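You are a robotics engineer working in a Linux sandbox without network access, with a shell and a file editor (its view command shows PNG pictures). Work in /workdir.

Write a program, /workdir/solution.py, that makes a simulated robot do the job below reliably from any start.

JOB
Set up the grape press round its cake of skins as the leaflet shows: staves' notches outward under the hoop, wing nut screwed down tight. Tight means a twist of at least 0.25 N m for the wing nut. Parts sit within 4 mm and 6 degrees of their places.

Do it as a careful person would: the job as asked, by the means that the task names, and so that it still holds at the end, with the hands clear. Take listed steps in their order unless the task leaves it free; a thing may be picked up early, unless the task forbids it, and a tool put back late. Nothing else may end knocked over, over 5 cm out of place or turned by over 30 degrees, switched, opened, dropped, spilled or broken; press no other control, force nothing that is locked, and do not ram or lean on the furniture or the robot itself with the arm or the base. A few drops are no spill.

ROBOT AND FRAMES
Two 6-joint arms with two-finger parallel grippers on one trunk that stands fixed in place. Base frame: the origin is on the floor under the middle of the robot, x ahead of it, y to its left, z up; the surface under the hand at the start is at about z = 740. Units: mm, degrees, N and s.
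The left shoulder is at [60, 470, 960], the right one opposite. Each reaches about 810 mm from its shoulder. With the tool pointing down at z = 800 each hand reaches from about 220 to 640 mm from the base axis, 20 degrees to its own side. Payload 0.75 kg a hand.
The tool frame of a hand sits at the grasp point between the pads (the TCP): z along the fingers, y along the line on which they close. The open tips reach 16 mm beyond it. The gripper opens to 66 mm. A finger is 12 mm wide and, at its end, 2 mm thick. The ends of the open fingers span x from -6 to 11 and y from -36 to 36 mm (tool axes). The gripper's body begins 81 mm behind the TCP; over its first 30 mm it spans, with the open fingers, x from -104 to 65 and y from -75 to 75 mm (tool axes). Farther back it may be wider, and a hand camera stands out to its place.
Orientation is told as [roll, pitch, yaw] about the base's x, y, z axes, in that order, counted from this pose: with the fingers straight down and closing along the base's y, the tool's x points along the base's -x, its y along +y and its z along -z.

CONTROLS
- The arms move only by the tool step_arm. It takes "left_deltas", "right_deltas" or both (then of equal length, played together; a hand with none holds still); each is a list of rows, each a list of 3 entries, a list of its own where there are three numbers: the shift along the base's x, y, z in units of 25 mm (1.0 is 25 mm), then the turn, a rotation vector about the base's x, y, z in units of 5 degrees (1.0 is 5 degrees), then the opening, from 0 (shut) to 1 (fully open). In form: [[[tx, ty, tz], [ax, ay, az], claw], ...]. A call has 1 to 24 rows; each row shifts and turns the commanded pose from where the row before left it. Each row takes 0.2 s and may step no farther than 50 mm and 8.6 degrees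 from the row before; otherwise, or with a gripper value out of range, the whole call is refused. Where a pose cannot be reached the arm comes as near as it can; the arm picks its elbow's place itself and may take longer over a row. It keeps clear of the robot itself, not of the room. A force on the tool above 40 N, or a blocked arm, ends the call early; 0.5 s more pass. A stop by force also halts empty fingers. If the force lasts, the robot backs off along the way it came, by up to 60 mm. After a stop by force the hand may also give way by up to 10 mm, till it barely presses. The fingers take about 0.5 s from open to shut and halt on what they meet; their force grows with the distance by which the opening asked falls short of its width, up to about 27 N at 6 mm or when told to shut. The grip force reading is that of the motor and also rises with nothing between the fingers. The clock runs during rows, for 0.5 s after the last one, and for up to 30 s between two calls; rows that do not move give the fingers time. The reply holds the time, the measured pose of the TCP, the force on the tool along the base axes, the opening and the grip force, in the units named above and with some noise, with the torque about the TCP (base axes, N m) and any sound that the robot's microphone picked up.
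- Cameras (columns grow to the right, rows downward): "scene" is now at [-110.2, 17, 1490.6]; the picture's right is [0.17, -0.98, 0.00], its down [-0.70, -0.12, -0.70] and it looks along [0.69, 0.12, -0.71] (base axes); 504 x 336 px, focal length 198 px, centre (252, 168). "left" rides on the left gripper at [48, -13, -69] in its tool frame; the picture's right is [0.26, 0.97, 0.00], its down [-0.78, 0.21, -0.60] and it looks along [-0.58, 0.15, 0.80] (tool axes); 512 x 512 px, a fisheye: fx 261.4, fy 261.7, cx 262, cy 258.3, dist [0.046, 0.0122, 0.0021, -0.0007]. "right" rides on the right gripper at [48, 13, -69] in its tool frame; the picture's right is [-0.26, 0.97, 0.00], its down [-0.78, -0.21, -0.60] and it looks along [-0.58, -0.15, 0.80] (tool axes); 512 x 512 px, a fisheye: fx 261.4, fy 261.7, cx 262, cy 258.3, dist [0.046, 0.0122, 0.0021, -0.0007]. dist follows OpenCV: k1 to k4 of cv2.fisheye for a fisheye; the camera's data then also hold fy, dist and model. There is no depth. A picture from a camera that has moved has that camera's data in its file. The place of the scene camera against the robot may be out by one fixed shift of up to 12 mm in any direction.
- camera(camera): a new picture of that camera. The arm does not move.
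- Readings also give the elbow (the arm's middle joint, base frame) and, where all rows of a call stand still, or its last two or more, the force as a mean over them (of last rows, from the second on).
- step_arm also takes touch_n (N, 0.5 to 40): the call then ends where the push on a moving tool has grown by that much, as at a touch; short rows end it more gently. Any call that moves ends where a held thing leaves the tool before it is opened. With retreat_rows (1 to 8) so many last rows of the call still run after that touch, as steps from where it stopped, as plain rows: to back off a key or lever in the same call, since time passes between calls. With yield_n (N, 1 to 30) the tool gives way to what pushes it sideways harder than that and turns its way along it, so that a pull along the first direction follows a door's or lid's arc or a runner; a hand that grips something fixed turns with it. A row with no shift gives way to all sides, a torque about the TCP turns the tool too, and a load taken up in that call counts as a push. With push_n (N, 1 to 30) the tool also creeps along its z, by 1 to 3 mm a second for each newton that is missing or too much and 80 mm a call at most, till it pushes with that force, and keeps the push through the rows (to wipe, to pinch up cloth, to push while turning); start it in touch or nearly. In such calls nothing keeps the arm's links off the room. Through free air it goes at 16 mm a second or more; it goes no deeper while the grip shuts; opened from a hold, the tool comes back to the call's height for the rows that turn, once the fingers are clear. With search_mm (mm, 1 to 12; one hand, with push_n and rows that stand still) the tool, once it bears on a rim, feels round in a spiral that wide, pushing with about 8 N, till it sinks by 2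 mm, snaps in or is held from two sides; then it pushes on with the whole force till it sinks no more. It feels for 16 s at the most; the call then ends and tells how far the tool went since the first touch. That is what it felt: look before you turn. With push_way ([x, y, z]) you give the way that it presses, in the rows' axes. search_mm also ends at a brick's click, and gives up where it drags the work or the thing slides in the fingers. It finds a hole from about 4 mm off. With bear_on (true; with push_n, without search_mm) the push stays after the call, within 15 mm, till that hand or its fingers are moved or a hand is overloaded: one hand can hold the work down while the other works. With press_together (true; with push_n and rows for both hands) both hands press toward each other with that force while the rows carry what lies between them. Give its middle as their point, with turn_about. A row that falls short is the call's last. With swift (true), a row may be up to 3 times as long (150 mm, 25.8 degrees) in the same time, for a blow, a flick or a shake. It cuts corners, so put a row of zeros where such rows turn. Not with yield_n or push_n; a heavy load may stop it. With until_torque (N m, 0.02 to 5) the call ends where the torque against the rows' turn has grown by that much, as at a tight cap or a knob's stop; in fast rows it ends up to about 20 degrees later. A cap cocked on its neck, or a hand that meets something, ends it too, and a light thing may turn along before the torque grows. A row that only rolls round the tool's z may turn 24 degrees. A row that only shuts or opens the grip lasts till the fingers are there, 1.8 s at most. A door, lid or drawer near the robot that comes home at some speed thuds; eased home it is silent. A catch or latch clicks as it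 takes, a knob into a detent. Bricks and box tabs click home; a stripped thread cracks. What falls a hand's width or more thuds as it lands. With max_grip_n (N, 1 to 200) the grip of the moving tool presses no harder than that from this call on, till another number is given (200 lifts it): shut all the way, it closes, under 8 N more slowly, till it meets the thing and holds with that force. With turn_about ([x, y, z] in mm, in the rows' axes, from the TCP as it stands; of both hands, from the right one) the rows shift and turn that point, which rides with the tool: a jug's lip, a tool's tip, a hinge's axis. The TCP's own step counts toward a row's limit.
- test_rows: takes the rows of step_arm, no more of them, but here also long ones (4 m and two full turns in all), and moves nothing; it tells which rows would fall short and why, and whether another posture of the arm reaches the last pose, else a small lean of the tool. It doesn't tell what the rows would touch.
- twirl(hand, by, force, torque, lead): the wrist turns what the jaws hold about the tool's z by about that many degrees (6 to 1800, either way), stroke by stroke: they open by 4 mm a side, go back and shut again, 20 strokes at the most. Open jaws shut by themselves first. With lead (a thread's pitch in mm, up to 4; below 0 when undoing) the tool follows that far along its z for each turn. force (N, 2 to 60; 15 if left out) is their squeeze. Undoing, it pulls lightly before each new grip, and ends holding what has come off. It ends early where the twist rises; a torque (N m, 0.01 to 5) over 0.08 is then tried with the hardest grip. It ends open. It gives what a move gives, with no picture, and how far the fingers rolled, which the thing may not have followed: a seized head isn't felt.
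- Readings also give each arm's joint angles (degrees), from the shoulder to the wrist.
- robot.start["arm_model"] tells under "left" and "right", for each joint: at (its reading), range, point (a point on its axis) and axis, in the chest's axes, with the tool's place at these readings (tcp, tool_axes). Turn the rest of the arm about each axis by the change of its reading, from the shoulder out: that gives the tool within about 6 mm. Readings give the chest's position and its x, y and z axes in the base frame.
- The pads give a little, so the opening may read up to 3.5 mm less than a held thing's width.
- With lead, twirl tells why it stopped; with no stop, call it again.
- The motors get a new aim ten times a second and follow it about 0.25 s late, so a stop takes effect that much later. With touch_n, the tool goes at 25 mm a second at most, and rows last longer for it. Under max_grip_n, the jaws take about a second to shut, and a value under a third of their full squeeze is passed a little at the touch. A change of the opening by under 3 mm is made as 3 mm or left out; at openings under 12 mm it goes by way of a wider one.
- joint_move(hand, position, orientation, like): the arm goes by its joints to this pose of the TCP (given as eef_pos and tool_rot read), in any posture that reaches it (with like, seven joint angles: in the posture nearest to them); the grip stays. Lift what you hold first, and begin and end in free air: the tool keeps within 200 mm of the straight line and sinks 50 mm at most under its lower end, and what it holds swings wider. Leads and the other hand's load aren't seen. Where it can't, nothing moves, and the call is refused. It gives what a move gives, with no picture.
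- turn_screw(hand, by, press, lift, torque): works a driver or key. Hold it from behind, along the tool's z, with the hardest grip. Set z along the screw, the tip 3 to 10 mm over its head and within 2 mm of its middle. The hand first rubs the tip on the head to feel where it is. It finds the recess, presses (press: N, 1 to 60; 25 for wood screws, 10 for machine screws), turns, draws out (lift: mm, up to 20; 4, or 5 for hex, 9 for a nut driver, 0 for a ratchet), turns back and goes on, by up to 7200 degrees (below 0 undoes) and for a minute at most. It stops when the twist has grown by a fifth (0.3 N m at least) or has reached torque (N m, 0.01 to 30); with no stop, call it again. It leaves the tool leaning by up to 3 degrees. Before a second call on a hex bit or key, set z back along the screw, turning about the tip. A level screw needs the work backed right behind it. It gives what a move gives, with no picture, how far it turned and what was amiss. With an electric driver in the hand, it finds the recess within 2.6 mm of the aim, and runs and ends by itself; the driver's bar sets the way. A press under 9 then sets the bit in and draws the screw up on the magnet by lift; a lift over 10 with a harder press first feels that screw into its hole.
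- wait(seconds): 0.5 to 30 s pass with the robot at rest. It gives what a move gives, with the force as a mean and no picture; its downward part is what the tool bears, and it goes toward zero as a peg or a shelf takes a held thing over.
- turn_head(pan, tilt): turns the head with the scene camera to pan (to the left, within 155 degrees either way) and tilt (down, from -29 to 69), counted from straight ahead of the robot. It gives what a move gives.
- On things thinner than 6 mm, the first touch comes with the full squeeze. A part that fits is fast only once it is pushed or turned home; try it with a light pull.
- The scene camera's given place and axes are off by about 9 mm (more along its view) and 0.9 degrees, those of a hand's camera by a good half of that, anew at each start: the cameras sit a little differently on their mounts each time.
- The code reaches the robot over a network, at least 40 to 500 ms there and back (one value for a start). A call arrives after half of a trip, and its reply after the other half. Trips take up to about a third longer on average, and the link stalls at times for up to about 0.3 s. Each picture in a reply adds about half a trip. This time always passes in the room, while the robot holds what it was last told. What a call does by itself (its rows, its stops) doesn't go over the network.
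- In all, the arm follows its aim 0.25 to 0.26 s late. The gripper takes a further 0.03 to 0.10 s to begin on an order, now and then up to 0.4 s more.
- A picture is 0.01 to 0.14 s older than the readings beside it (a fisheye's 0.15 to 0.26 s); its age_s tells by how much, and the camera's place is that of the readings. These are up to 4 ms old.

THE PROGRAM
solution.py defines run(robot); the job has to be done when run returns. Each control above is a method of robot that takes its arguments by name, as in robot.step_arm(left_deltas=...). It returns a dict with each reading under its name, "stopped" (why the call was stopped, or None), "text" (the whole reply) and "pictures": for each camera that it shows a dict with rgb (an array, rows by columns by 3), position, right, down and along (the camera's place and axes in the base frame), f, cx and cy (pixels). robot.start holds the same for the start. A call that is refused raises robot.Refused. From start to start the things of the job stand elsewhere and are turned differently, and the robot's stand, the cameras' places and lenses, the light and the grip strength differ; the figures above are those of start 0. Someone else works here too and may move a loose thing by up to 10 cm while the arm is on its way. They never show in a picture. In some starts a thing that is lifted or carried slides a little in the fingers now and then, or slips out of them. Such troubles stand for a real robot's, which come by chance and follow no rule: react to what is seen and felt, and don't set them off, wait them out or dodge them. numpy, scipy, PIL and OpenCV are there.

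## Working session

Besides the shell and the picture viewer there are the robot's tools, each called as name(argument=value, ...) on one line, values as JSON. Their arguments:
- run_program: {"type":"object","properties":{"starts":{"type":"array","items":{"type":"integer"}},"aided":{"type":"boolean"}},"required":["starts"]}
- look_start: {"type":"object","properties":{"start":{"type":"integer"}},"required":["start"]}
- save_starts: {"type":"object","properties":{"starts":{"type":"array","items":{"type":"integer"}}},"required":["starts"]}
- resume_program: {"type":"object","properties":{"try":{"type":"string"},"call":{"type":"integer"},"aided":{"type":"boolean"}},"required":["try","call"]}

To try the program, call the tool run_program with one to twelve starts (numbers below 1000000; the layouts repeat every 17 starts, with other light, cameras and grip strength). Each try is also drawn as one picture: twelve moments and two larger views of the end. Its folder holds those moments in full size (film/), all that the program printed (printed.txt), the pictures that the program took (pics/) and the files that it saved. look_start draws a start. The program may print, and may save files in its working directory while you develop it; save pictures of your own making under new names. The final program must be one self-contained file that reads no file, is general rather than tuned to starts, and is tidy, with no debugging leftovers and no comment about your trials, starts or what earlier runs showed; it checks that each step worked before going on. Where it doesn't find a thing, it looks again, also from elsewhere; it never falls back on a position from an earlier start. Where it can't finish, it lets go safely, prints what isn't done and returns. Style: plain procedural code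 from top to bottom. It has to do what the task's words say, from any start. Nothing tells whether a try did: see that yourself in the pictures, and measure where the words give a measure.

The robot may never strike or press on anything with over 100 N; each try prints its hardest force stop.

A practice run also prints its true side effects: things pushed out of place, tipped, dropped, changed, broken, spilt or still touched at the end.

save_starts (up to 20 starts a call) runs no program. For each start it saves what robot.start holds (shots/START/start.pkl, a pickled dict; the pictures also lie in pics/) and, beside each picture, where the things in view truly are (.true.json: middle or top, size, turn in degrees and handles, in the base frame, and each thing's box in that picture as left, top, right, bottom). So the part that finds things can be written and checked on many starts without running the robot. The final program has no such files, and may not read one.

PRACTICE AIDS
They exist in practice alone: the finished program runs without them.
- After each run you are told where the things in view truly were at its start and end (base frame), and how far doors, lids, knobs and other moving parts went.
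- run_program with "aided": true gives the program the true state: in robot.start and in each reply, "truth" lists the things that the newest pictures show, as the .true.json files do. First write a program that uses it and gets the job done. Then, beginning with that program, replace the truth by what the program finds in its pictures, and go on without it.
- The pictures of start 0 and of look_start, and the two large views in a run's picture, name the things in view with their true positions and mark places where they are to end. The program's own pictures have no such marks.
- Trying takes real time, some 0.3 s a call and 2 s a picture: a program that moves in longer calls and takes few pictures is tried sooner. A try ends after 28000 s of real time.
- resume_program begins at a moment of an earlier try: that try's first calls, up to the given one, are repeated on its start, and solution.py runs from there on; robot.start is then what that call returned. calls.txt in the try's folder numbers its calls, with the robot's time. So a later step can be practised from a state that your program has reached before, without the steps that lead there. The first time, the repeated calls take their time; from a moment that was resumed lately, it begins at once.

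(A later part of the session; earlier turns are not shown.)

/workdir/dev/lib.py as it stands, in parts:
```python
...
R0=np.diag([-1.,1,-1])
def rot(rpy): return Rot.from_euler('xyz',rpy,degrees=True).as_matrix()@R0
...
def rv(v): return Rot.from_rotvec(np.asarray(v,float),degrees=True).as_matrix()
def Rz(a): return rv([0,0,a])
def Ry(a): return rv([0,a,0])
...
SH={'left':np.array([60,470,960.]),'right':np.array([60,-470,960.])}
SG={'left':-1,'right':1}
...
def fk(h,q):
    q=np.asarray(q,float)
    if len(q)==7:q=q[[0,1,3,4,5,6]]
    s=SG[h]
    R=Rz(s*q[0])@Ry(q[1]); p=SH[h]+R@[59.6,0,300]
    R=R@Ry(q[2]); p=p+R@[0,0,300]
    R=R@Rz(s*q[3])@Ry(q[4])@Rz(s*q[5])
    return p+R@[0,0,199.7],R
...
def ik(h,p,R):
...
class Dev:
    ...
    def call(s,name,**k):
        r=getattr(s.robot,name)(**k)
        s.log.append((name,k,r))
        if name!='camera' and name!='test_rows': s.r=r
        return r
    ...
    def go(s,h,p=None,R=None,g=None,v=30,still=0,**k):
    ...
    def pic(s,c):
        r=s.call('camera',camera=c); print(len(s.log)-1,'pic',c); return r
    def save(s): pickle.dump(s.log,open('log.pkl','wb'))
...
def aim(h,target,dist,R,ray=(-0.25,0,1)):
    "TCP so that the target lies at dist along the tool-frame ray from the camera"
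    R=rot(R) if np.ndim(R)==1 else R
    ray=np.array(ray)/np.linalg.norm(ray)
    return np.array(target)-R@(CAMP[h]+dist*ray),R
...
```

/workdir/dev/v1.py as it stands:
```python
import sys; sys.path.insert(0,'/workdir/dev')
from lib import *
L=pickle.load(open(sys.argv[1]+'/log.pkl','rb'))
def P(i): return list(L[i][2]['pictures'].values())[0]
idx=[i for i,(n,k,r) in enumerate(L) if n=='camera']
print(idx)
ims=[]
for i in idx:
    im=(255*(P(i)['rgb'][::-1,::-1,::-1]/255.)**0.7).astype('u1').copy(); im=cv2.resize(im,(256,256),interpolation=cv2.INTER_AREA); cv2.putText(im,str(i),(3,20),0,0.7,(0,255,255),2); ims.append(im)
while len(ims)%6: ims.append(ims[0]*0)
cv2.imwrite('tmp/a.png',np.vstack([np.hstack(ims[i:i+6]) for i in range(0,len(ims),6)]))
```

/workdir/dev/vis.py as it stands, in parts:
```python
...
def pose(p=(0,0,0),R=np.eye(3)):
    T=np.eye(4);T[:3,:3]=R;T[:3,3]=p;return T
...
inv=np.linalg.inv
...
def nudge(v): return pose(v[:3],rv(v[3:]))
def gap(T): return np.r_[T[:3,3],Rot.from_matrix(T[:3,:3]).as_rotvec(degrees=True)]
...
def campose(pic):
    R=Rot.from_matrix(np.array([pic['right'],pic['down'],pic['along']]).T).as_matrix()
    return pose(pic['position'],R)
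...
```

View /workdir/tmp/a.png

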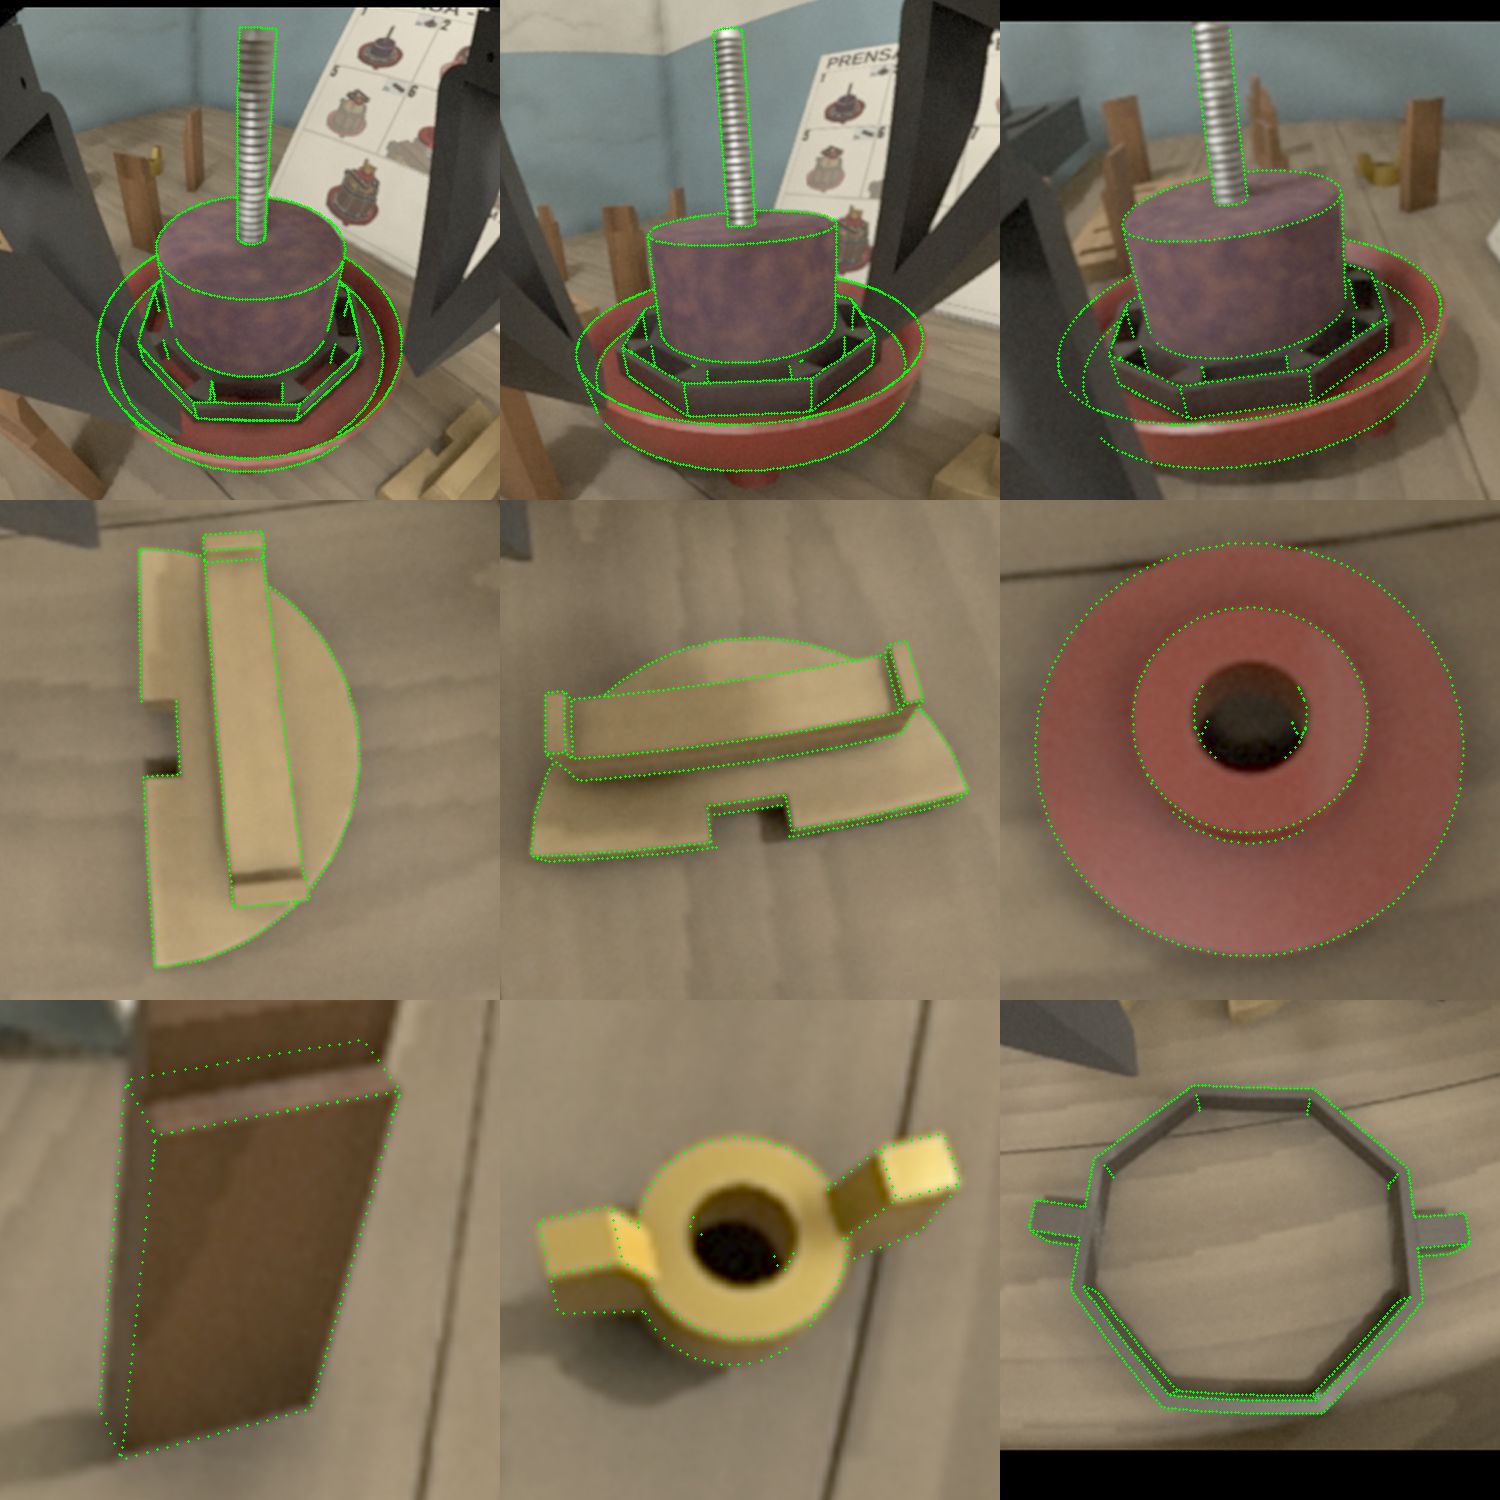

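```bash
cd /workdir; cat > dev/cal0.py <<'E'
import sys,pickle; sys.path.insert(0,'/workdir/dev')
from lib import fk,rot,SH
from vis import *
from scipy.optimize import least_squares
np.set_printoptions(precision=2,suppress=True,linewidth=170)
run=sys.argv[1]
L=pickle.load(open(run+'/log.pkl','rb'));cams=pickle.load(open(run+'/cams.pkl','rb'))
for h in('left','right'):
    dat=[]
    for i,c in cams.items():
        if L[i][1]['camera']!=h or len(c)<4:continue
        j=i
        while L[j][0]=='camera':j-=1
        r=L[j][2];q=np.array(r[h+'_joint angles'])[[0,1,3,4,5,6]]
        T=pose(r[h+'_eef_pos'],rot(r[h+'_tool_rot']));C=campose(L[i][2]['pictures'][h])
        dat.append((i,q,inv(T)@C,C,c[0],c[3],gap(inv(pose(*fk(h,q)))@T)))
    M=dat[0][2];print(h,'mount',gap(M),'spread',np.std([gap(inv(M)@d[2]) for d in dat],0),'fk err',np.abs([d[6] for d in dat]).max(0))
    def res(x):
        out=[]
        for i,q,_,C,Ct,H,_ in dat:
            Tp=pose(*fk(h,q+x[:6]))@inv(pose(*fk(h,q)))@C@nudge(x[6:12])
            out.append(gap(inv(Tp)@Ct))
        return np.array(out)
    s=least_squares(lambda x:np.r_[(res(x)*[1,1,1,3,3,3]).ravel(),x*[.2,.2,.2,.2,.2,.2,.2,.2,.2,2,2,2]],np.zeros(12),loss='soft_l1')
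    print(s.x)
    for d,r in zip(dat,res(s.x)):print(d[0],d[1].round(),r,np.sqrt(np.diag(inv(d[5]))).round(1))
E
python3 dev/cal0.py runs/005_start15; python3 -c "
import pickle;L=pickle.load(open('runs/005_start15/log.pkl','rb'));print(L[9][2].keys())"
```

```text
left mount [ 47.64 -12.92 -68.71 -31.13 -24.01  72.49] spread [0.3  0.24 0.22 0.02 0.04 0.03] fk err [0.65 0.33 0.53 0.1  0.1  0.12]
[-0.92  1.42 -3.46  0.79  5.43 -1.77  2.34 -2.9   1.01  0.2   0.29  0.2 ]
51 [ 19.  13. 106.   0.  61.  19.] [-0.54 -3.37 -0.07 -0.46  0.22  0.08] [0.4 0.3 0.2 0.1 0.1 0.1]
53 [ 18.  16. 103.   0.  63. -42.] [-0.92 -0.17 -0.54  0.14  0.07 -0.11] [0.4 0.5 0.2 0.1 0.1 0.1]
55 [  19.   18.   99.   -0.   64. -100.] [ 0.81 -0.89 -0.31 -0.11 -0.19 -0.07] [0.2 0.2 0.1 0.1 0.1 0. ]
58 [ 22.  14. 106.   0.  61.  81.] [0.65 0.31 0.91 0.21 0.05 0.04] [0.2 0.4 0.2 0.1 0.1 0. ]
61 [19. 34. 77.  0. 70. 79.] [-1.79  0.23 -1.84  0.18  0.02  0.1 ] [0.3 0.3 0.1 0.1 0.1 0.1]
63 [17. 35. 76.  0. 71. 17.] [-3.46  0.69  0.64  0.02  0.17  0.27] [0.4 0.3 0.2 0.1 0.1 0.1]
65 [ 17.  39.  68.  -0.  74. -73.] [ 2.46  2.5  -0.4  -0.09 -0.14 -0.06] [0.3 0.3 0.2 0.1 0.1 0.1]
67 [ 37.   6. 105.   0.  70.  36.] [ 3.81 -0.34  2.33  0.05 -0.08 -0.1 ] [0.3 0.3 0.2 0.1 0.1 0. ]
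right mount [ 48.7   12.87 -68.68 -25.7  -33.4  100.84] spread [0.54 0.34 0.32 0.03 0.02 0.04] fk err [0.66 0.5  0.5  0.11 0.14 0.12]
[ 2.51 -0.19  0.55 -5.86 -1.72  1.21  3.83 -3.78 -2.11 -0.29 -0.13 -0.15]
9 [21. 25. 96. -1. 58. 21.] [-0.45 -0.42 -0.13 -0.21  0.03  0.  ] [0.2 0.3 0.2 0.1 0.  0. ]
11 [ 28.  10. 124. -39.  23.  61.] [ 0.44  1.07  0.94  0.12 -0.22 -0.51] [0.2 0.2 0.2 0.1 0.  0. ]
13 [ 24.  26.  94.   2.  61. -67.] [-0.64  0.32 -0.13  0.17  0.12  0.09] [0.2 0.1 0.1 0.  0.1 0. ]
16 [ 22.  21. 102.  -2.  59. 114.] [-1.45  0.25 -0.08  0.02  0.41  0.29] [0.2 0.2 0.1 0.1 0.1 0. ]
19 [ 40.  -2. 125.  -1.  56.  41.] [ 1.57 -0.29  0.47  0.12 -0.25  0.13] [0.2 0.3 0.1 0.1 0.  0. ]
21 [ 65. -15. 144. -42.  45.  94.] [ 2.14 -1.52  0.1  -0.06 -0.09 -0.25] [0.2 0.3 0.1 0.1 0.  0. ]
23 [ 44.  -3. 126.  -2.  59. 135.] [-1.18 -1.68 -0.45  0.06  0.19  0.14] [0.3 0.3 0.2 0.1 0.1 0.1]
26 [ 41.   1. 121.   2.  57. -50.] [0.2  1.16 2.24 0.12 0.09 0.11] [0.2 0.2 0.1 0.  0.1 0. ]
29 [-10.   2. 137.   1.  40. -10.] [-0.68 -3.01 -1.23 -0.4   0.19  0.43] [0.4 0.3 0.2 0.1 0.1 0.1]
31 [-17. -14. 160.  64.  10. -78.] [-0.09 -1.34 -1.71 -0.56 -0.15 -0.16] [0.2 0.3 0.1 0.1 0.  0. ]
33 [ -4.   1. 138.   3.  42. -96.] [ 1.99 -0.14  0.34 -0.12  0.01  0.22] [0.2 0.2 0.1 0.  0.  0. ]
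36 [  3.  20. 100.   0.  59.   3.] [ 0.16  2.32 -0.85  0.66 -0.28 -0.38] [0.5 0.7 0.4 0.2 0.1 0.1]
38 [  4.   4. 130.  -8.  16.  11.] [ 0.24  0.51 -1.47 -0.48 -0.25 -0.56] [0.6 0.5 0.4 0.2 0.1 0.1]
40 [  6.  22.  98.   2.  62. -85.] [ 0.43 -0.22 -0.62  0.09  0.13  0.02] [0.3 0.2 0.1 0.1 0.1 0. ]
45 [49. 23. 93.  0. 63. -6.] [-0.21  0.72  2.55  0.15  0.16  0.14] [0.1 0.2 0.1 0.  0.  0. ]
47 [ 48.  12. 127.  20.  12. -25.] [-0.61  0.37  2.96 -0.03 -0.13 -0.18] [0.2 0.2 0.1 0.1 0.  0. ]
dict_keys(['stopped', 'text', 'taken', 'truth', 'pictures'])
```

```bash
cd /workdir; cat > solution.py <<'E'
import sys; sys.path.insert(0,'/workdir/dev')
from lib import *
def run(robot):
    D=Dev(robot); rng=np.random.default_rng(int(robot.start['left_eef_pos'][0]*10))
    rec=[]
    def both(tg,still,tag,v=30):
        d={h:tg[h][0]-D.cmd[h][0] for h in SH}; w={h:Rot.from_matrix(tg[h][1]@D.cmd[h][1].T).as_rotvec(degrees=True) for h in SH}
        n=int(max(1,*[np.ceil(np.linalg.norm(d[h])/v) for h in SH],*[np.ceil(np.linalg.norm(w[h])/8) for h in SH]))
        rows={h+'_deltas':[[(d[h]/n/25).tolist(),(w[h]/n/5).tolist(),1]]*n+[[[0,0,0],[0,0,0],1]]*still for h in SH}
        r=D.call('step_arm',**rows); D.cmd={h:list(tg[h]) for h in SH}
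        if r['stopped'] or 'reach' in r['text']: print(r['text'])
        rec.append((tag,{h:(tg[h][0].copy(),tg[h][1].copy()) for h in SH},{k:v for k,v in r.items() if k!='truth'}))
    for it in range(14):
        tg={}
        for h,s in(('left',1),('right',-1)):
            while 1:
                p=np.array([rng.uniform(330,560),s*rng.uniform(170,430),rng.uniform(900,980)]);az=np.degrees(np.arctan2(p[1]-SH[h][1],p[0]-60))
                R=Rz(az+rng.uniform(-40,40))@Ry(-rng.uniform(0,35))@Rz(rng.uniform(-40,40))@R0
                q=ik(h,p,R)
                if q is not None and q[2]>42 and q[4]>25: break
            tg[h]=(p,R)
        both(tg,0,'big')
        both(tg,2,'still')
        if it%4==0:
            for k in range(3): both(tg,10,'wait')
        for k in range(6):
            sc=[1,2,4,8][rng.integers(4)]
            tg={h:(tg[h][0]+np.clip(rng.normal(0,sc,3),-10,10),rv(rng.normal(0,sc*0.15,3))@tg[h][1]) for h in SH}
            both(tg,2,'small')
    pickle.dump(rec,open('rec.pkl','wb'))
E
```

```text
(no output)
```

run_program(starts=[4,9])

```text
start 4: the program ran to its end; ended at 193 s after 124 calls; force stops 0; side effects: none; picture: runs/006_start4/film.png
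truly, at the start (base frame, mm): press base middle [500.0, -39.0, 840.0], turned 79.0 degrees; oak stave middle [323.0, 92.0, 791.0], turned -154.0 degrees; oak stave middle [400.0, 113.0, 791.0], turned 60.0 degrees; oak stave middle [519.0, 334.0, 791.0], turned -25.0 degrees; oak stave middle [411.0, 438.0, 791.0], turned -169.0 degrees; oak stave middle [452.0, 367.0, 791.0], turned 86.0 degrees; oak stave middle [511.0, 216.0, 791.0], turned 175.0 degrees; oak stave middle [319.0, 388.0, 791.0], turned 159.0 degrees; oak stave middle [648.0, 126.0, 791.0], turned 63.0 degrees; iron hoop middle [385.0, -287.0, 749.0], turned -87.0 degrees; half board middle [606.0, -224.0, 760.0], turned -86.0 degrees; dark block middle [505.0, -333.0, 752.0], turned 87.0 degrees; half board middle [614.0, -323.0, 760.0], turned -67.0 degrees; dark block middle [599.0, -432.0, 752.0], turned -138.0 degrees; pressure plate middle [423.0, -488.0, 750.0], turned -9.0 degrees; wing nut middle [619.0, 194.0, 757.0], turned -107.0 degrees
truly, at the end (base frame, mm): press base middle [500.0, -39.0, 840.0], turned 79.0 degrees; oak stave middle [323.0, 92.0, 791.0], turned -154.0 degrees; oak stave middle [400.0, 113.0, 791.0], turned 60.0 degrees; oak stave middle [519.0, 334.0, 791.0], turned -25.0 degrees; oak stave middle [411.0, 438.0, 791.0], turned -169.0 degrees; oak stave middle [452.0, 367.0, 791.0], turned 86.0 degrees; oak stave middle [511.0, 216.0, 791.0], turned 175.0 degrees; oak stave middle [319.0, 388.0, 791.0], turned 159.0 degrees; oak stave middle [648.0, 126.0, 791.0], turned 63.0 degrees; iron hoop middle [385.0, -287.0, 749.0], turned -87.0 degrees; half board middle [606.0, -224.0, 760.0], turned -86.0 degrees; dark block middle [505.0, -333.0, 752.0],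 turned 87.0 degrees; half board middle [614.0, -323.0, 760.0], turned -67.0 degrees; dark block middle [599.0, -432.0, 752.0], turned -138.0 degrees; pressure plate middle [423.0, -488.0, 750.0], turned -9.0 degrees; wing nut middle [619.0, 194.0, 757.0], turned -107.0 degrees

start 9: the program ran to its end; ended at 228 s after 124 calls; force stops 0; side effects: none; picture: runs/006_start9/film.png
truly, at the start (base frame, mm): press base middle [535.0, 10.0, 840.0], turned -90.0 degrees; oak stave middle [381.0, -36.0, 791.0], turned 15.0 degrees; oak stave middle [474.0, 492.0, 791.0], turned 49.0 degrees; oak stave middle [445.0, 314.0, 796.0], turned -90.0 degrees; oak stave middle [621.0, 434.0, 791.0], turned 83.0 degrees; oak stave middle [675.0, 30.0, 791.0], turned 97.0 degrees; oak stave middle [391.0, 79.0, 791.0], turned 176.0 degrees; oak stave middle [358.0, 150.0, 791.0], turned -166.0 degrees; oak stave middle [511.0, 438.0, 791.0], turned 0.0 degrees; iron hoop middle [419.0, -254.0, 749.0], turned -83.0 degrees; half board middle [595.0, -170.0, 760.0], turned 86.0 degrees; dark block middle [685.0, -262.0, 752.0], turned 134.0 degrees; half board middle [568.0, -305.0, 760.0], turned 90.0 degrees; dark block middle [654.0, -421.0, 752.0], turned 37.0 degrees; pressure plate middle [401.0, -412.0, 750.0], turned 20.0 degrees; wing nut middle [623.0, 272.0, 757.0], turned -58.0 degrees
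truly, at the end (base frame, mm): press base middle [535.0, 10.0, 840.0], turned -90.0 degrees; oak stave middle [381.0, -36.0, 791.0], turned 15.0 degrees; oak stave middle [474.0, 492.0, 791.0], turned 49.0 degrees; oak stave middle [445.0, 314.0, 796.0], turned -90.0 degrees; oak stave middle [621.0, 434.0, 791.0], turned 83.0 degrees; oak stave middle [675.0, 30.0, 791.0], turned 97.0 degrees; oak stave middle [391.0, 79.0, 791.0], turned 176.0 degrees; oak stave middle [358.0, 150.0, 791.0], turned -166.0 degrees; oak stave middle [511.0, 438.0, 791.0], turned 0.0 degrees; iron hoop middle [419.0, -254.0, 749.0], turned -83.0 degrees; half board middle [595.0, -170.0, 760.0], turned 86.0 degrees; dark block middle [685.0, -262.0, 752.0], turned 134.0 degrees; half board middle [568.0, -305.0, 760.0], turned 90.0 degrees; dark block middle [654.0, -421.0, 752.0], turned 37.0 degrees; pressure plate middle [401.0, -412.0, 750.0], turned 20.0 degrees; wing nut middle [623.0, 272.0, 757.0], turned -58.0 degrees
```

```bash
cd /workdir; cat > dev/fr0.py <<'E'
import sys,pickle; sys.path.insert(0,'/workdir/dev')
from lib import *
def jacob(h,q):
    p,R=fk(h,q);J=[]
    for e in np.eye(6):
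        p1,R1=fk(h,q+1e-3*e);J.append(np.r_[(p1-p)/1000,Rot.from_matrix(R1@R.T).as_rotvec()]/np.radians(1e-3))
    return np.array(J).T
for run in ('runs/006_start4','runs/006_start9'):
  rec=pickle.load(open(run+'/rec.pkl','rb'))
  for h in SH:
    prev=None;rows=[]
    for n,(tag,tg,r) in enumerate(rec):
        qc=ik(h,*tg[h]);q=np.array(r[h+'_joint angles'])[[0,1,3,4,5,6]]
        tau=jacob(h,q).T@np.r_[r[h+'_contact_force'],r[h+'_ft_torque']]
        if prev is not None:
            if n<22 and h=='left' and run[-1]=='4':print(tag[:3],r['time'],'dqc',(qc-prev[0]).round(1),'dq',(q-prev[1]).round(1),'e',(qc-q).round(2),'tau',tau.round(1))
            rows.append(np.r_[qc-q,tau,q-prev[1],q,tag=='small'])
        prev=qc,q
    A=np.array(rows);print(run,h)
    for j in range(6):
        X=np.c_[A[:,6+j],np.ones(len(A))];c=np.linalg.lstsq(X,A[:,j],rcond=None)[0]
        m=A[:,-1]>0
        print(j,'e=',c,'res',(A[:,j]-X@c).std().round(2),'moving+',A[m&(A[:,12+j]>0.35),j].mean().round(2),A[m&(A[:,12+j]>0.35),j].std().round(2),'moving-',A[m&(A[:,12+j]<-0.35),j].mean().round(2),A[m&(A[:,12+j]<-0.35),j].std().round(2))
E
python3 dev/fr0.py
```

```text
sti 3.5 dqc [0. 0. 0. 0. 0. 0.] dq [ 0.   0.1  0.1  0.  -0.1 -0.1] e [ 0.29  0.56  0.19 -1.   -0.87  0.59] tau [ 0.5 -0.9 -1.2  0.1 -0.4 -0. ]
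wai 6.3 dqc [0. 0. 0. 0. 0. 0.] dq [0.  0.  0.1 0.  0.  0. ] e [ 0.29  0.56  0.09 -1.   -0.87  0.59] tau [-0.2 -0.6 -0.3 -0.1  0.1  0. ]
wai 9.2 dqc [0. 0. 0. 0. 0. 0.] dq [0.  0.  0.  0.1 0.  0. ] e [ 0.29  0.56  0.09 -1.1  -0.87  0.59] tau [-0.2 -0.6 -0.2 -0.1  0.2  0. ]
wai 12.0 dqc [0. 0. 0. 0. 0. 0.] dq [0.  0.1 0.  0.  0.  0. ] e [ 0.29  0.46  0.09 -1.1  -0.87  0.59] tau [ 0.4 -0.1  0.3  0.2  0.3  0. ]
sma 13.3 dqc [ 0.   0.3 -0.6  0.2  0.4  0.1] dq [ 0.   0.2 -0.1  0.   0.   0. ] e [ 0.33  0.53 -0.41 -0.92 -0.44  0.68] tau [-0.3  0.8  1.6 -0.2  0.7  0. ]
sma 14.6 dqc [ 0.2  0.1 -0.9  0.3  0.4  0.2] dq [ 0.   0.4 -1.1  0.3  0.7  0. ] e [ 0.53  0.28 -0.22 -0.93 -0.69  0.83] tau [-0.2 -0.1  1.  -0.1  0.7 -0. ]
sma 15.8 dqc [-0.1  0.1 -0.1  0.1  0.2 -0.1] dq [0. 0. 0. 0. 0. 0.] e [ 0.45  0.33 -0.3  -0.82 -0.51  0.77] tau [-0.   0.2  1.4 -0.1  0.8 -0. ]
sma 17.1 dqc [-0.2  0.3 -0.3 -0.2 -0.3 -0.4] dq [-0.1  0.4 -0.4  0.   0.  -0.2] e [ 0.35  0.2  -0.2  -1.01 -0.83  0.59] tau [0.2 0.2 0.6 0.  0.5 0. ]
sma 18.3 dqc [-0.   0.4 -0.6  0.1  0.3  0.4] dq [-0.1  0.3 -0.6  0.3  0.2  0. ] e [ 0.41  0.31 -0.17 -1.16 -0.69  0.98] tau [ 0.   0.5  1.5 -0.1  0.7 -0. ]
sma 19.6 dqc [ 0.3 -0.1  1.6  0.  -1.2  0.1] dq [ 0.2  0.   0.9  0.  -0.9  0.2] e [ 0.56  0.19  0.49 -1.16 -0.94  0.84] tau [-0.2 -0.8 -1.  -0.1 -0.2 -0. ]
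big 22.1 dqc [ -5.6   5.  -10.5  -4.1 -10.5  62.1] dq [ -4.9   4.5  -8.6  -4.9 -11.8  62.6] e [-0.16  0.72 -1.42 -0.34  0.32  0.29] tau [-0.1  0.2  1.5  0.   1.1  0. ]
sti 23.4 dqc [0. 0. 0. 0. 0. 0.] dq [ 0.   0.  -0.1 -0.1  0.   0. ] e [-0.16  0.72 -1.32 -0.24  0.32  0.29] tau [-0.3  0.2  1.3 -0.   0.9  0. ]
sma 24.7 dqc [-0.4  1.2 -2.1  0.4  1.7 -0.7] dq [-0.4  1.1 -2.1  0.1  1.4  0. ] e [-0.21  0.77 -1.36  0.08  0.65 -0.37] tau [ 0.3  0.2  1.4  0.1  0.9 -0. ]
sma 26.0 dqc [-1.6 -1.1  1.7  1.3 -1.7 -0. ] dq [-1.6  0.   0.8  1.2 -1.  -0.4] e [-0.19 -0.32 -0.41  0.21 -0.03  0.01] tau [ 0.1  0.3 -0.5 -0.  -0.4 -0. ]
sma 27.2 dqc [-2.1  0.3  0.7  2.3 -1.2 -3.8] dq [-2.2  0.   0.9  2.5 -1.4 -3.4] e [-0.08  0.01 -0.58  0.05  0.19 -0.37] tau [ 0.3  0.1 -0.7  0.1 -0.5 -0. ]
sma 28.4 dqc [ 1.7 -1.   2.8 -2.3 -2.2  2.5] dq [ 1.3 -0.1  2.5 -1.4 -2.   1.2] e [ 0.33 -0.85 -0.25 -0.84 -0.03  0.92] tau [ 0.   0.  -1.6  0.  -1.1  0. ]
sma 29.8 dqc [-0.1 -0.3  0.7  0.1 -0.6 -0.4] dq [ 0.  -0.5  1.  -0.4 -1.   0.1] e [ 0.26 -0.65 -0.53 -0.39  0.33  0.46] tau [ 0.  -0.2 -1.8  0.  -1.1  0. ]
sma 31.0 dqc [ 0.5  2.2 -4.   0.3  2.4  1.8] dq [ 0.6  0.7 -3.3  0.1  2.1  1.9] e [ 0.16  0.81 -1.23 -0.22  0.62  0.32] tau [-0.2  0.6  1.8 -0.   1.   0. ]
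big 33.0 dqc [-19.4 -31.8  50.1  16.6 -22.8 -69.6] dq [-20.  -30.8  48.5  18.2 -20.7 -71.4] e [ 0.75 -0.21  0.41 -1.78 -1.43  2.11] tau [-0.2  0.  -1.1 -0.  -0.6 -0. ]
sti 34.3 dqc [0. 0. 0. 0. 0. 0.] dq [ 0.  -0.1  0.1  0.1  0.  -0.1] e [ 0.75 -0.11  0.31 -1.88 -1.43  2.21] tau [-0.1  0.5 -0.7  0.  -0.5 -0. ]
sma 35.6 dqc [-2.   2.4 -1.2  3.3 -0.4 -3.2] dq [-2.1  1.7 -0.5  3.2 -0.6 -3.3] e [ 0.8   0.57 -0.36 -1.78 -1.21  2.33] tau [ 0.2  0.6  1.7 -0.2  0.8 -0.1]
runs/006_start4 left
0 e= [-0.08  0.36] res 0.33 moving+ 0.35 0.51 moving- 0.28 0.39
1 e= [-0.1  -0.19] res 0.53 moving+ 0.16 0.46 moving- -0.72 0.3
2 e= [-0.21  0.23] res 0.44 moving+ 0.32 0.51 moving- -0.15 0.49
3 e= [ 1.01 -1.15] res 0.86 moving+ -0.86 0.75 moving- -1.13 1.04
4 e= [-0.24 -0.83] res 0.64 moving+ -0.56 0.68 moving- -0.79 0.62
5 e= [-4.23  1.12] res 0.93 moving+ 0.98 0.68 moving- 1.11 0.99
runs/006_start4 right
0 e= [0.06 0.36] res 0.23 moving+ 0.39 0.22 moving- 0.32 0.15
1 e= [ 0.16 -0.17] res 0.62 moving+ 0.14 0.65 moving- -0.81 0.44
2 e= [-0.25  0.2 ] res 0.54 moving+ 0.64 0.58 moving- 0.18 0.61
3 e= [-0.35 -0.94] res 0.65 moving+ -0.94 0.54 moving- -1.18 0.68
4 e= [ 0.01 -0.65] res 0.81 moving+ -0.81 0.91 moving- -0.78 0.9
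5 e= [6.23 1.03] res 0.85 moving+ 1.15 0.85 moving- 1.05 0.81
runs/006_start9 left
0 e= [-0.03  0.25] res 0.24 moving+ 0.32 0.19 moving- 0.12 0.22
1 e= [-0.46  0.13] res 0.59 moving+ 0.57 0.54 moving- -0.25 0.4
2 e= [-0.18 -0.31] res 0.48 moving+ -0.12 0.47 moving- -0.4 0.54
3 e= [-0.57 -0.84] res 0.65 moving+ -0.76 0.62 moving- -0.92 0.69
4 e= [-0.04 -0.64] res 0.71 moving+ -0.7 0.79 moving- -0.6 0.68
5 e= [-2.45  0.71] res 0.67 moving+ 0.88 0.89 moving- 0.55 0.74
runs/006_start9 right
0 e= [-0.21  0.31] res 0.31 moving+ 0.4 0.33 moving- 0.33 0.24
1 e= [-0.41  0.12] res 0.68 moving+ 0.66 0.33 moving- -0.6 0.65
2 e= [-0.23 -0.11] res 0.55 moving+ 0.03 0.49 moving- -0.36 0.62
3 e= [ 0.29 -1.32] res 0.96 moving+ -1.6 0.98 moving- -1.72 0.85
4 e= [ 0.04 -0.45] res 0.87 moving+ -0.52 0.8 moving- -0.19 0.46
5 e= [4.63 1.18] res 1.09 moving+ 1.67 1.11 moving- 1.32 1.04
```

```bash
cd /workdir; cat > dev/fr1.py <<'E'
import sys,pickle; sys.path.insert(0,'/workdir/dev')
from lib import *
from scipy.optimize import least_squares
def grav(h,q):
    s=SG[h];R=Ry(q[1]);p1=R@[59.6,0,300];R=R@Ry(q[2]);p2=p1+R@[0,0,300];ax=R[:,2];R=R@Rz(s*q[3]);ay=R[:,1];R=R@Ry(q[4]);t=R@[0,0,100]
    m=[(0.8,p1*0.6),(0.7,(p1+p2)/2),(0.9,p2+t)]
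    tw=np.cross(t,[0,0,-0.9])
    return np.array([0,sum(a*b[0] for a,b in m),sum(a*(b[0]-p1[0]) for a,b in m[1:]),s*tw@ax,tw@ay,0])*9.81e-3
for run in ('runs/006_start4','runs/006_start9'):
  rec=pickle.load(open(run+'/rec.pkl','rb'))
  for h in SH:
    Q=np.array([np.array(r[h+'_joint angles'])[[0,1,3,4,5,6]] for _,_,r in rec]);G=np.array([grav(h,q) for q in Q])
    tags=np.array([t for t,_,_ in rec])
    def res(x):
        out=[]
        for n,(tag,tg,r) in enumerate(rec):
            if n==0 or tag!='small':continue
            qc=ik(h,tg[h][0]+x[:3],rv(x[3:6])@tg[h][1] if mode==0 else tg[h][1]@rv(x[3:6]))-x[12:18]*G[n]
            w=x[6:12]+x[18:24]*abs(G[n])
            out.append(np.clip(Q[n-1],qc-w,qc+w)-Q[n])
        return np.array(out)
    for mode in(1,):
        s=least_squares(lambda x:np.r_[res(x).ravel(),0.05*x],np.r_[np.zeros(6),np.full(6,0.3),np.zeros(12)],loss='soft_l1',f_scale=0.2)
        print(run,h,mode,s.x.reshape(4,6),'res',res(s.x).std(0),sep='\n')
E
python3 dev/fr1.py
```

```text
runs/006_start4
left
1
[[ 1.41 -0.72  7.44  0.91 -0.77  0.08]
 [ 0.16  0.12  0.77  0.26  0.31  0.18]
 [ 0.   -0.15 -0.16 -0.4  -0.    0.  ]
 [-0.    0.11 -0.09 -0.56 -0.18  0.  ]]
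res
[0.11 0.1  0.16 0.15 0.19 0.22]
runs/006_start4
right
1
[[ 0.78  0.26  6.92 -0.77 -0.52 -0.06]
 [ 0.1   0.31  1.02  0.15  0.17  0.18]
 [-0.   -0.15 -0.13 -0.15  0.11 -0.  ]
 [ 0.    0.05 -0.18  0.06 -0.06  0.  ]]
res
[0.09 0.1  0.11 0.16 0.17 0.21]
runs/006_start9
left
1
[[-0.92  0.63  6.91  0.67 -0.55 -0.07]
 [ 0.19  0.25 -1.56  0.23  0.1   0.25]
 [-0.   -0.16 -0.12  0.18  0.27 -0.  ]
 [-0.    0.08  0.53 -0.4   0.41  0.  ]]
res
[0.13 0.11 0.21 0.22 0.24 0.32]
runs/006_start9
right
1
[[ 0.2   1.03  5.83 -1.17 -0.57 -0.04]
 [ 0.19  0.16  0.13  0.17  0.53  0.21]
 [ 0.   -0.13 -0.09 -0.27 -4.28  0.  ]
 [ 0.    0.08  0.06 -0.04 -5.2   0.  ]]
res
[0.12 0.1  0.19 0.22 0.22 0.25]
```

```bash
cd /workdir; cat >> dev/lib.py <<'E'
DQ15={'left':np.array([-0.92,1.42,-3.46,0.79,5.43,-1.77]),'right':np.array([2.51,-0.19,0.55,-5.86,-1.72,1.21])}
def tool(az,lean=0,roll=0):
    "fingers lean by lean toward azimuth az; roll about the tool's own axis"
    return Rz(az)@Ry(-lean)@Rz(roll)@R0
class Dev2(Dev):
    dq=DQ15
    def true(s,h):
        p,R=np.array(s.r[h+'_eef_pos']),rot(s.r[h+'_tool_rot']);q=np.array(s.r[h+'_joint angles'])[[0,1,3,4,5,6]]
        p0,Q0=fk(h,q);p1,Q1=fk(h,q+s.dq[h]);return p+p1-p0,Q1@Q0.T@R
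    def to(s,h,p,R=None,g=None,fix=1,**k):
        R=s.true(h)[1] if R is None else R
        q=ik(h,p,R)
        if q is None: print('UNREACH',p);return None
        pr,Rr=fk(h,q-s.dq[h])
        for i in range(1+fix):
            pn,Rn=np.array(s.r[h+'_eef_pos']),rot(s.r[h+'_tool_rot'])
            if i and np.linalg.norm(pr-pn)<1:break
            r=s.go(h,s.cmd[h][0]+pr-pn,Rr@Rn.T@s.cmd[h][1],g,still=1,**k)
            if r is None or r['stopped']:break
        return r
    def view(s,h,c,dist,R,ray=(-0.2,0,1),g=None):
        p,R=aim(h,c,dist,R,ray)
        if s.to(h,p,R,g) is not None: s.go(h,still=1);s.pic(h)
E
cat > solution.py <<'E'
import sys; sys.path.insert(0,'/workdir/dev')
from lib import *
def run(robot):
    D=Dev2(robot)
    D.to('left',[330,300,1050],tool(0),fix=0)
    D.to('right',[480,-230,1000],tool(30,50),fix=0)
    for g in (1,0.66,0.33,0):
        D.go('right',g=g,still=3);D.pic('right')
    D.go('right',g=1)
    D.to('left',[480,230,1000],tool(-30,50),fix=0)
    for g in (1,0.66,0.33,0):
        D.go('left',g=g,still=3);D.pic('left')
    D.go('left',g=0.5)
    D.to('left',[330,130,1080],tool(-60,20),fix=0)
    D.to('right',[380,-30,1060],tool(60,60),fix=0)
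    for R in (tool(-75,25),):
        D.to('left',[340,110,1100],R,fix=0)
    for R in (tool(90,0),tool(0,0),tool(135,0)):
        D.to('right',[330,-120,1000],R,fix=0);D.pic('right');D.pic('left')
    D.to('left',[330,300,1050],tool(0),g=1,fix=0)
    c=np.array([421,-38,740.])
    D.to('right',[330,-200,1000],tool(45),fix=0)
    for az,r,z,lean in ((45,95,850,0),(90,95,850,0),(90,85,830,10),(67,80,900,-5),(30,70,960,0),(90,70,960,0),(60,140,850,40)):
        u=np.array([np.cos(np.radians(az)),np.sin(np.radians(az)),0])
        if D.to('right',np.r_[(c-r*u)[:2],z],tool(az,lean)) is not None: D.go('right',still=1);D.pic('right')
    D.to('right',[330,-200,900],tool(45),fix=0)
    D.to('right',[284,-220,790],tool(90,20));D.go('right',still=1);D.pic('right')
    D.to('right',[284,-380,790],tool(60,25));D.go('right',still=1);D.pic('right')
    D.to('right',[330,-200,900],tool(90),g=0,fix=0)
    D.to('right',[380,-170,860],tool(90),fix=0)
    D.to('right',[365,-150,785],tool(60))
    for i in range(6):
        D.go('right',D.cmd['right'][0]+[3,6,0],still=1);print([t for t in D.pic('scene')['truth'] if 'press' in t['name']][:1])
    D.to('right',[360,-160,900],tool(60),g=1,fix=0)
    D.to('right',[330,-300,1000],tool(0),fix=0)
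    s=np.array([562,223,800.])
    D.to('left',[540,260,950],tool(-30),fix=0)
    D.to('left',[590,240,870],tool(-145,0));D.go('left',still=1);D.pic('left')
    D.to('left',[540,260,900],tool(-55),fix=0)
    D.to('left',[545,250,865],tool(-55,20));D.go('left',still=1);D.pic('left')
    D.to('left',[540,205,870],tool(35,15));D.go('left',still=1);D.pic('left')
    D.to('left',[540,260,930],tool(0),fix=0)
    D.to('left',[525,345,800],tool(-60,15));D.go('left',still=1);D.pic('left')
    D.to('left',[525,345,930],tool(0),fix=0)
    D.to('left',[350,250,900],tool(0),fix=0);D.go('left',still=1);D.pic('left')
    D.to('left',[350,250,900],tool(-90),fix=0);D.go('left',still=1);D.pic('left')
    D.to('left',[350,250,1000],tool(0),fix=0)
    D.save()
E
```

```text
(no output)
```

run_program(starts=[15], aided=true)

```text
start 15: the program ran to its end; ended at 137 s after 117 calls; force stops 0; side effects: none; picture: runs/007_start15/film.png
truly, at the start (base frame, mm): press base middle [421.0, -38.0, 840.0], turned -90.0 degrees; oak stave middle [330.0, 113.0, 791.0], turned 177.0 degrees; oak stave middle [434.0, 331.0, 791.0], turned 5.0 degrees; oak stave middle [276.0, -41.0, 791.0], turned -157.0 degrees; oak stave middle [438.0, 132.0, 791.0], turned 15.0 degrees; oak stave middle [415.0, 442.0, 791.0], turned -171.0 degrees; oak stave middle [281.0, 65.0, 791.0], turned -89.0 degrees; oak stave middle [273.0, 418.0, 791.0], turned 101.0 degrees; oak stave middle [562.0, 223.0, 791.0], turned 125.0 degrees; iron hoop middle [284.0, -264.0, 749.0], turned -102.0 degrees; half board middle [445.0, -201.0, 760.0], turned -100.0 degrees; dark block middle [514.0, -444.0, 752.0], turned 83.0 degrees; half board middle [450.0, -302.0, 760.0], turned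 -93.0 degrees; dark block middle [432.0, -430.0, 752.0], turned -54.0 degrees; pressure plate middle [305.0, -503.0, 750.0], turned -166.0 degrees; wing nut middle [543.0, 313.0, 757.0], turned -152.0 degrees
truly, at the end (base frame, mm): press base middle [439.0, -11.0, 840.0], turned -89.0 degrees; oak stave middle [330.0, 113.0, 791.0], turned 177.0 degrees; oak stave middle [434.0, 331.0, 791.0], turned 5.0 degrees; oak stave middle [276.0, -41.0, 791.0], turned -157.0 degrees; oak stave middle [438.0, 132.0, 791.0], turned 15.0 degrees; oak stave middle [415.0, 442.0, 791.0], turned -171.0 degrees; oak stave middle [281.0, 65.0, 791.0], turned -89.0 degrees; oak stave middle [273.0, 418.0, 791.0], turned 101.0 degrees; oak stave middle [562.0, 223.0, 791.0], turned 125.0 degrees; iron hoop middle [284.0, -264.0, 749.0], turned -102.0 degrees; half board middle [445.0, -201.0, 760.0], turned -100.0 degrees; dark block middle [514.0, -444.0, 752.0], turned 83.0 degrees; half board middle [450.0, -302.0, 760.0], turned -93.0 degrees; dark block middle [432.0, -430.0, 752.0], turned -54.0 degrees; pressure plate middle [305.0, -503.0, 750.0], turned -166.0 degrees; wing nut middle [543.0, 313.0, 757.0], turned -152.0 degrees
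.29] rot [-3.0, -16.7, 35.0] F [3.5, -3.0, 1.1] T [0.09, 0.05, 0.0] w 66.0 0.2 q [35.3, 40.0, 0.0, 68.4, -16.3, 63.9, 76.1]
103  left t 117.8 p [539.7, 191.8, 865.4] e [-3.02  0.98 -3.39] rot [-3.0, -16.7, 35.0] F [2.8, -2.8, 0.8] T [0.07, 0.03, 0.0] w 66.0 0.1 q [35.3, 40.0, 0.0, 68.4, -16.3, 63.9, 76.1] left_mean force: [3.59, -2.91, 0.51] right_mean force: [1.67, 0.97, -0.09]
104 pic left
105  left t 119.7 p [541.8, 256.3, 913.3] e [ -3.59   4.65 -15.42] rot [-1.0, -1.3, 1.7] F [-1.2, 0.2, -2.2] T [-0.03, -0.18, -0.04] w 66.0 0.0 q [23.8, 36.5, 0.0, 63.6, 0.4, 78.3, 25.4]
106  left t 122.0 p [523.2, 342.0, 814.9] e [-3.21  3.16  1.37] rot [1.3, -17.5, -59.5] F [2.6, 0.4, -0.1] T [0.07, 0.09, -0.05] w 66.0 0.1 q [10.4, 29.7, 0.0, 98.5, 18.9, 40.8, -62.2]
107  left t 123.0 p [525.2, 343.9, 802.2] e [-0.83  3.56  5.46] rot [3.2, -16.5, -59.7] F [0.7, -0.1, 1.9] T [-0.02, 0.1, -0.03] w 66.0 0.1 q [11.0, 31.0, 0.0, 99.1, 16.7, 37.7, -60.5]
108  left t 124.0 p [525.0, 344.0, 801.9] e [-1.03  3.66  5.16] rot [3.2, -16.5, -59.7] F [0.6, -0.3, 2.3] T [-0.01, 0.15, -0.04] w 66.0 0.0 q [11.0, 31.0, 0.0, 99.1, 16.7, 37.7, -60.5] left_mean force: [0.73, -0.01, 1.73] right_mean force: [1.58, 0.81, -0.49]
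109 pic left
110  left t 126.4 p [522.3, 339.7, 911.3] e [-5.39  4.17 -8.2 ] rot [0.9, -1.6, 0.7] F [-1.3, 0.9, -1.8] T [-0.07, -0.09, 0.01] w 66.0 0.1 q [16.3, 27.0, 0.0, 80.3, -1.4, 71.4, 17.4]
111  left t 128.6 p [349.9, 248.8, 899.9] e [-2.68  5.33 -1.94] rot [-1.2, -3.9, 0.3] F [3.8, -4.1, -0.5] T [0.07, 0.07, -0.01] w 66.0 0.1 q [38.1, 6.4, 0.0, 114.1, -1.7, 55.7, 39.3]
112  left t 129.6 p [349.8, 248.9, 899.8] e [-2.78  5.43 -2.04] rot [-1.3, -3.9, 0.3] F [2.5, -2.2, -0.3] T [0.02, 0.01, -0.02] w 66.0 0.1 q [38.1, 6.4, 0.0, 114.1, -1.7, 55.7, 39.3] left_mean force: [3.72, -3.1, -0.6] right_mean force: [0.96, 0.67, -0.11]
113 pic left
114  left t 132.9 p [345.3, 246.8, 899.0] e [-4.68  4.6   3.32] rot [1.6, -2.1, -89.4] F [-3.9, 2.2, 0.0] T [-0.06, -0.12, -0.01] w 66.0 0.0 q [37.7, 6.9, 0.0, 113.7, 0.7, 56.9, -52.1]
115  left t 133.9 p [345.4, 246.8, 898.9] e [-4.58  4.6   3.22] rot [1.5, -2.1, -89.4] F [-2.7, 1.9, 0.5] T [-0.04, -0.07, 0.0] w 66.0 0.1 q [37.7, 6.9, 0.0, 113.6, 0.7, 57.0, -52.1] left_mean force: [-3.06, 2.57, -0.66] right_mean force: [0.83, 0.5, -0.12]
116 pic left
117  left t 137.1 p [352.2, 245.2, 982.7] e [-2.14  3.68 -5.65] rot [0.4, -1.8, 0.5] F [-0.1, 0.8, -3.4] T [-0.12, -0.02, 0.0] w 66.0 0.0 q [38.3, 2.8, 0.0, 101.5, -1.4, 74.6, 39.1]
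```

```bash
cd /workdir; sed -e 's/left_mean force.*//' -e 's/ q \[.*//' -e "s/'size.*//" runs/007_start15/printed.txt | cut -c1-200 | sed -n '68,92p'; python3 dev/v1.py runs/007_start15
```

```text
68 pic right
69  right t 79.3 p [295.2, -382.8, 793.0] e [-2.9   0.57  4.02] rot [1.8, -27.3, 52.9] F [3.2, 0.3, -2.9] T [-0.12, 0.01, -0.02] w 65.6 0.1
70  right t 80.3 p [295.6, -383.0, 793.8] e [-4.04  0.43  2.89] rot [2.0, -27.5, 52.5] F [1.6, -0.2, -2.0] T [-0.15, 0.0, -0.01] w 65.6 0.0
71  right t 81.2 p [295.6, -383.0, 793.8] e [-4.04  0.43  2.89] rot [2.0, -27.5, 52.5] F [2.0, 0.4, -1.6] T [-0.11, 0.0, 0.0] w 65.6 0.0
72 pic right
73  right t 83.7 p [328.4, -205.7, 901.6] e [-3.07 -4.95  2.34] rot [4.8, -3.2, 85.9] F [-3.4, -2.8, 0.1] T [0.06, -0.06, -0.06] w 0.0 17.7
74  right t 85.1 p [376.8, -170.6, 862.4] e [-5.46 -3.25  2.83] rot [4.8, -2.5, 85.9] F [-2.7, -2.8, 0.3] T [-0.03, 0.08, -0.03] w 0.0 17.5
75  right t 86.6 p [371.2, -152.5, 791.2] e [-0.31 -1.99  7.62] rot [4.0, -0.1, 55.7] F [-2.0, -4.7, 4.5] T [0.8, -0.4, 0.11] w 0.0 18.6
76  right t 87.6 p [365.0, -153.0, 784.8] e [-1.36 -1.23  6.01] rot [4.4, 0.3, 54.5] F [1.0, 0.9, 2.3] T [-0.06, 0.06, 0.03] w 0.0 18.5
77  right t 88.5 p [365.6, -151.2, 782.6] e [-3.76 -5.43  3.81] rot [4.5, 0.9, 54.3] F [-5.5, -6.6, 3.1] T [0.79, -0.56, 0.03] w 0.0 17.7
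78 pic scene
[{'name': 'press base', 'centre': [421.0, -37.0, 840.0], 
79  right t 89.6 p [370.3, -146.8, 782.5] e [-2.06 -7.03  3.71] rot [4.5, 0.9, 54.6] F [-7.6, -10.0, 2.9] T [1.06, -0.71, 0.06] w 0.0 18.1
80 pic scene
[{'name': 'press base', 'centre': [425.0, -32.0, 840.0], 
81  right t 90.6 p [373.8, -141.6, 782.2] e [-1.56 -7.83  3.41] rot [4.5, 0.9, 54.3] F [-6.5, -8.2, 4.7] T [1.13, -0.68, 0.04] w 0.0 17.9
82 pic scene
[{'name': 'press base', 'centre': [428.0, -27.0, 840.0], 
83  right t 91.7 p [377.4, -136.7, 782.1] e [-0.96 -8.93  3.31] rot [4.6, 0.9, 54.2] F [-7.4, -10.9, 3.2] T [1.3, -0.8, -0.05] w 0.0 18.3
84 pic scene
[{'name': 'press base', 'centre': [432.0, -22.0, 840.0], 
85  right t 92.7 p [381.9, -130.6, 781.8] e [ 0.54 -8.83  3.01] rot [4.5, 0.9, 54.1] F [-6.9, -9.4, 3.7] T [1.11, -0.63, 0.02] w 0.0 17.8
86 pic scene
[{'name': 'press base', 'centre': [436.0, -16.0, 840.0], 
87  right t 93.8 p [384.3, -125.3, 781.7] e [-0.06 -9.53  2.91] rot [4.5, 0.9, 53.8] F [-6.3, -9.2, 3.4] T [1.14, -0.64, -0.03] w 0.0 17.3
[4, 6, 8, 10, 14, 16, 18, 20, 26, 27, 29, 30, 32, 33, 39, 43, 47, 51, 55, 59, 63, 68, 72, 78, 80, 82, 84, 86, 88, 95, 100, 104, 109, 113, 116]
```

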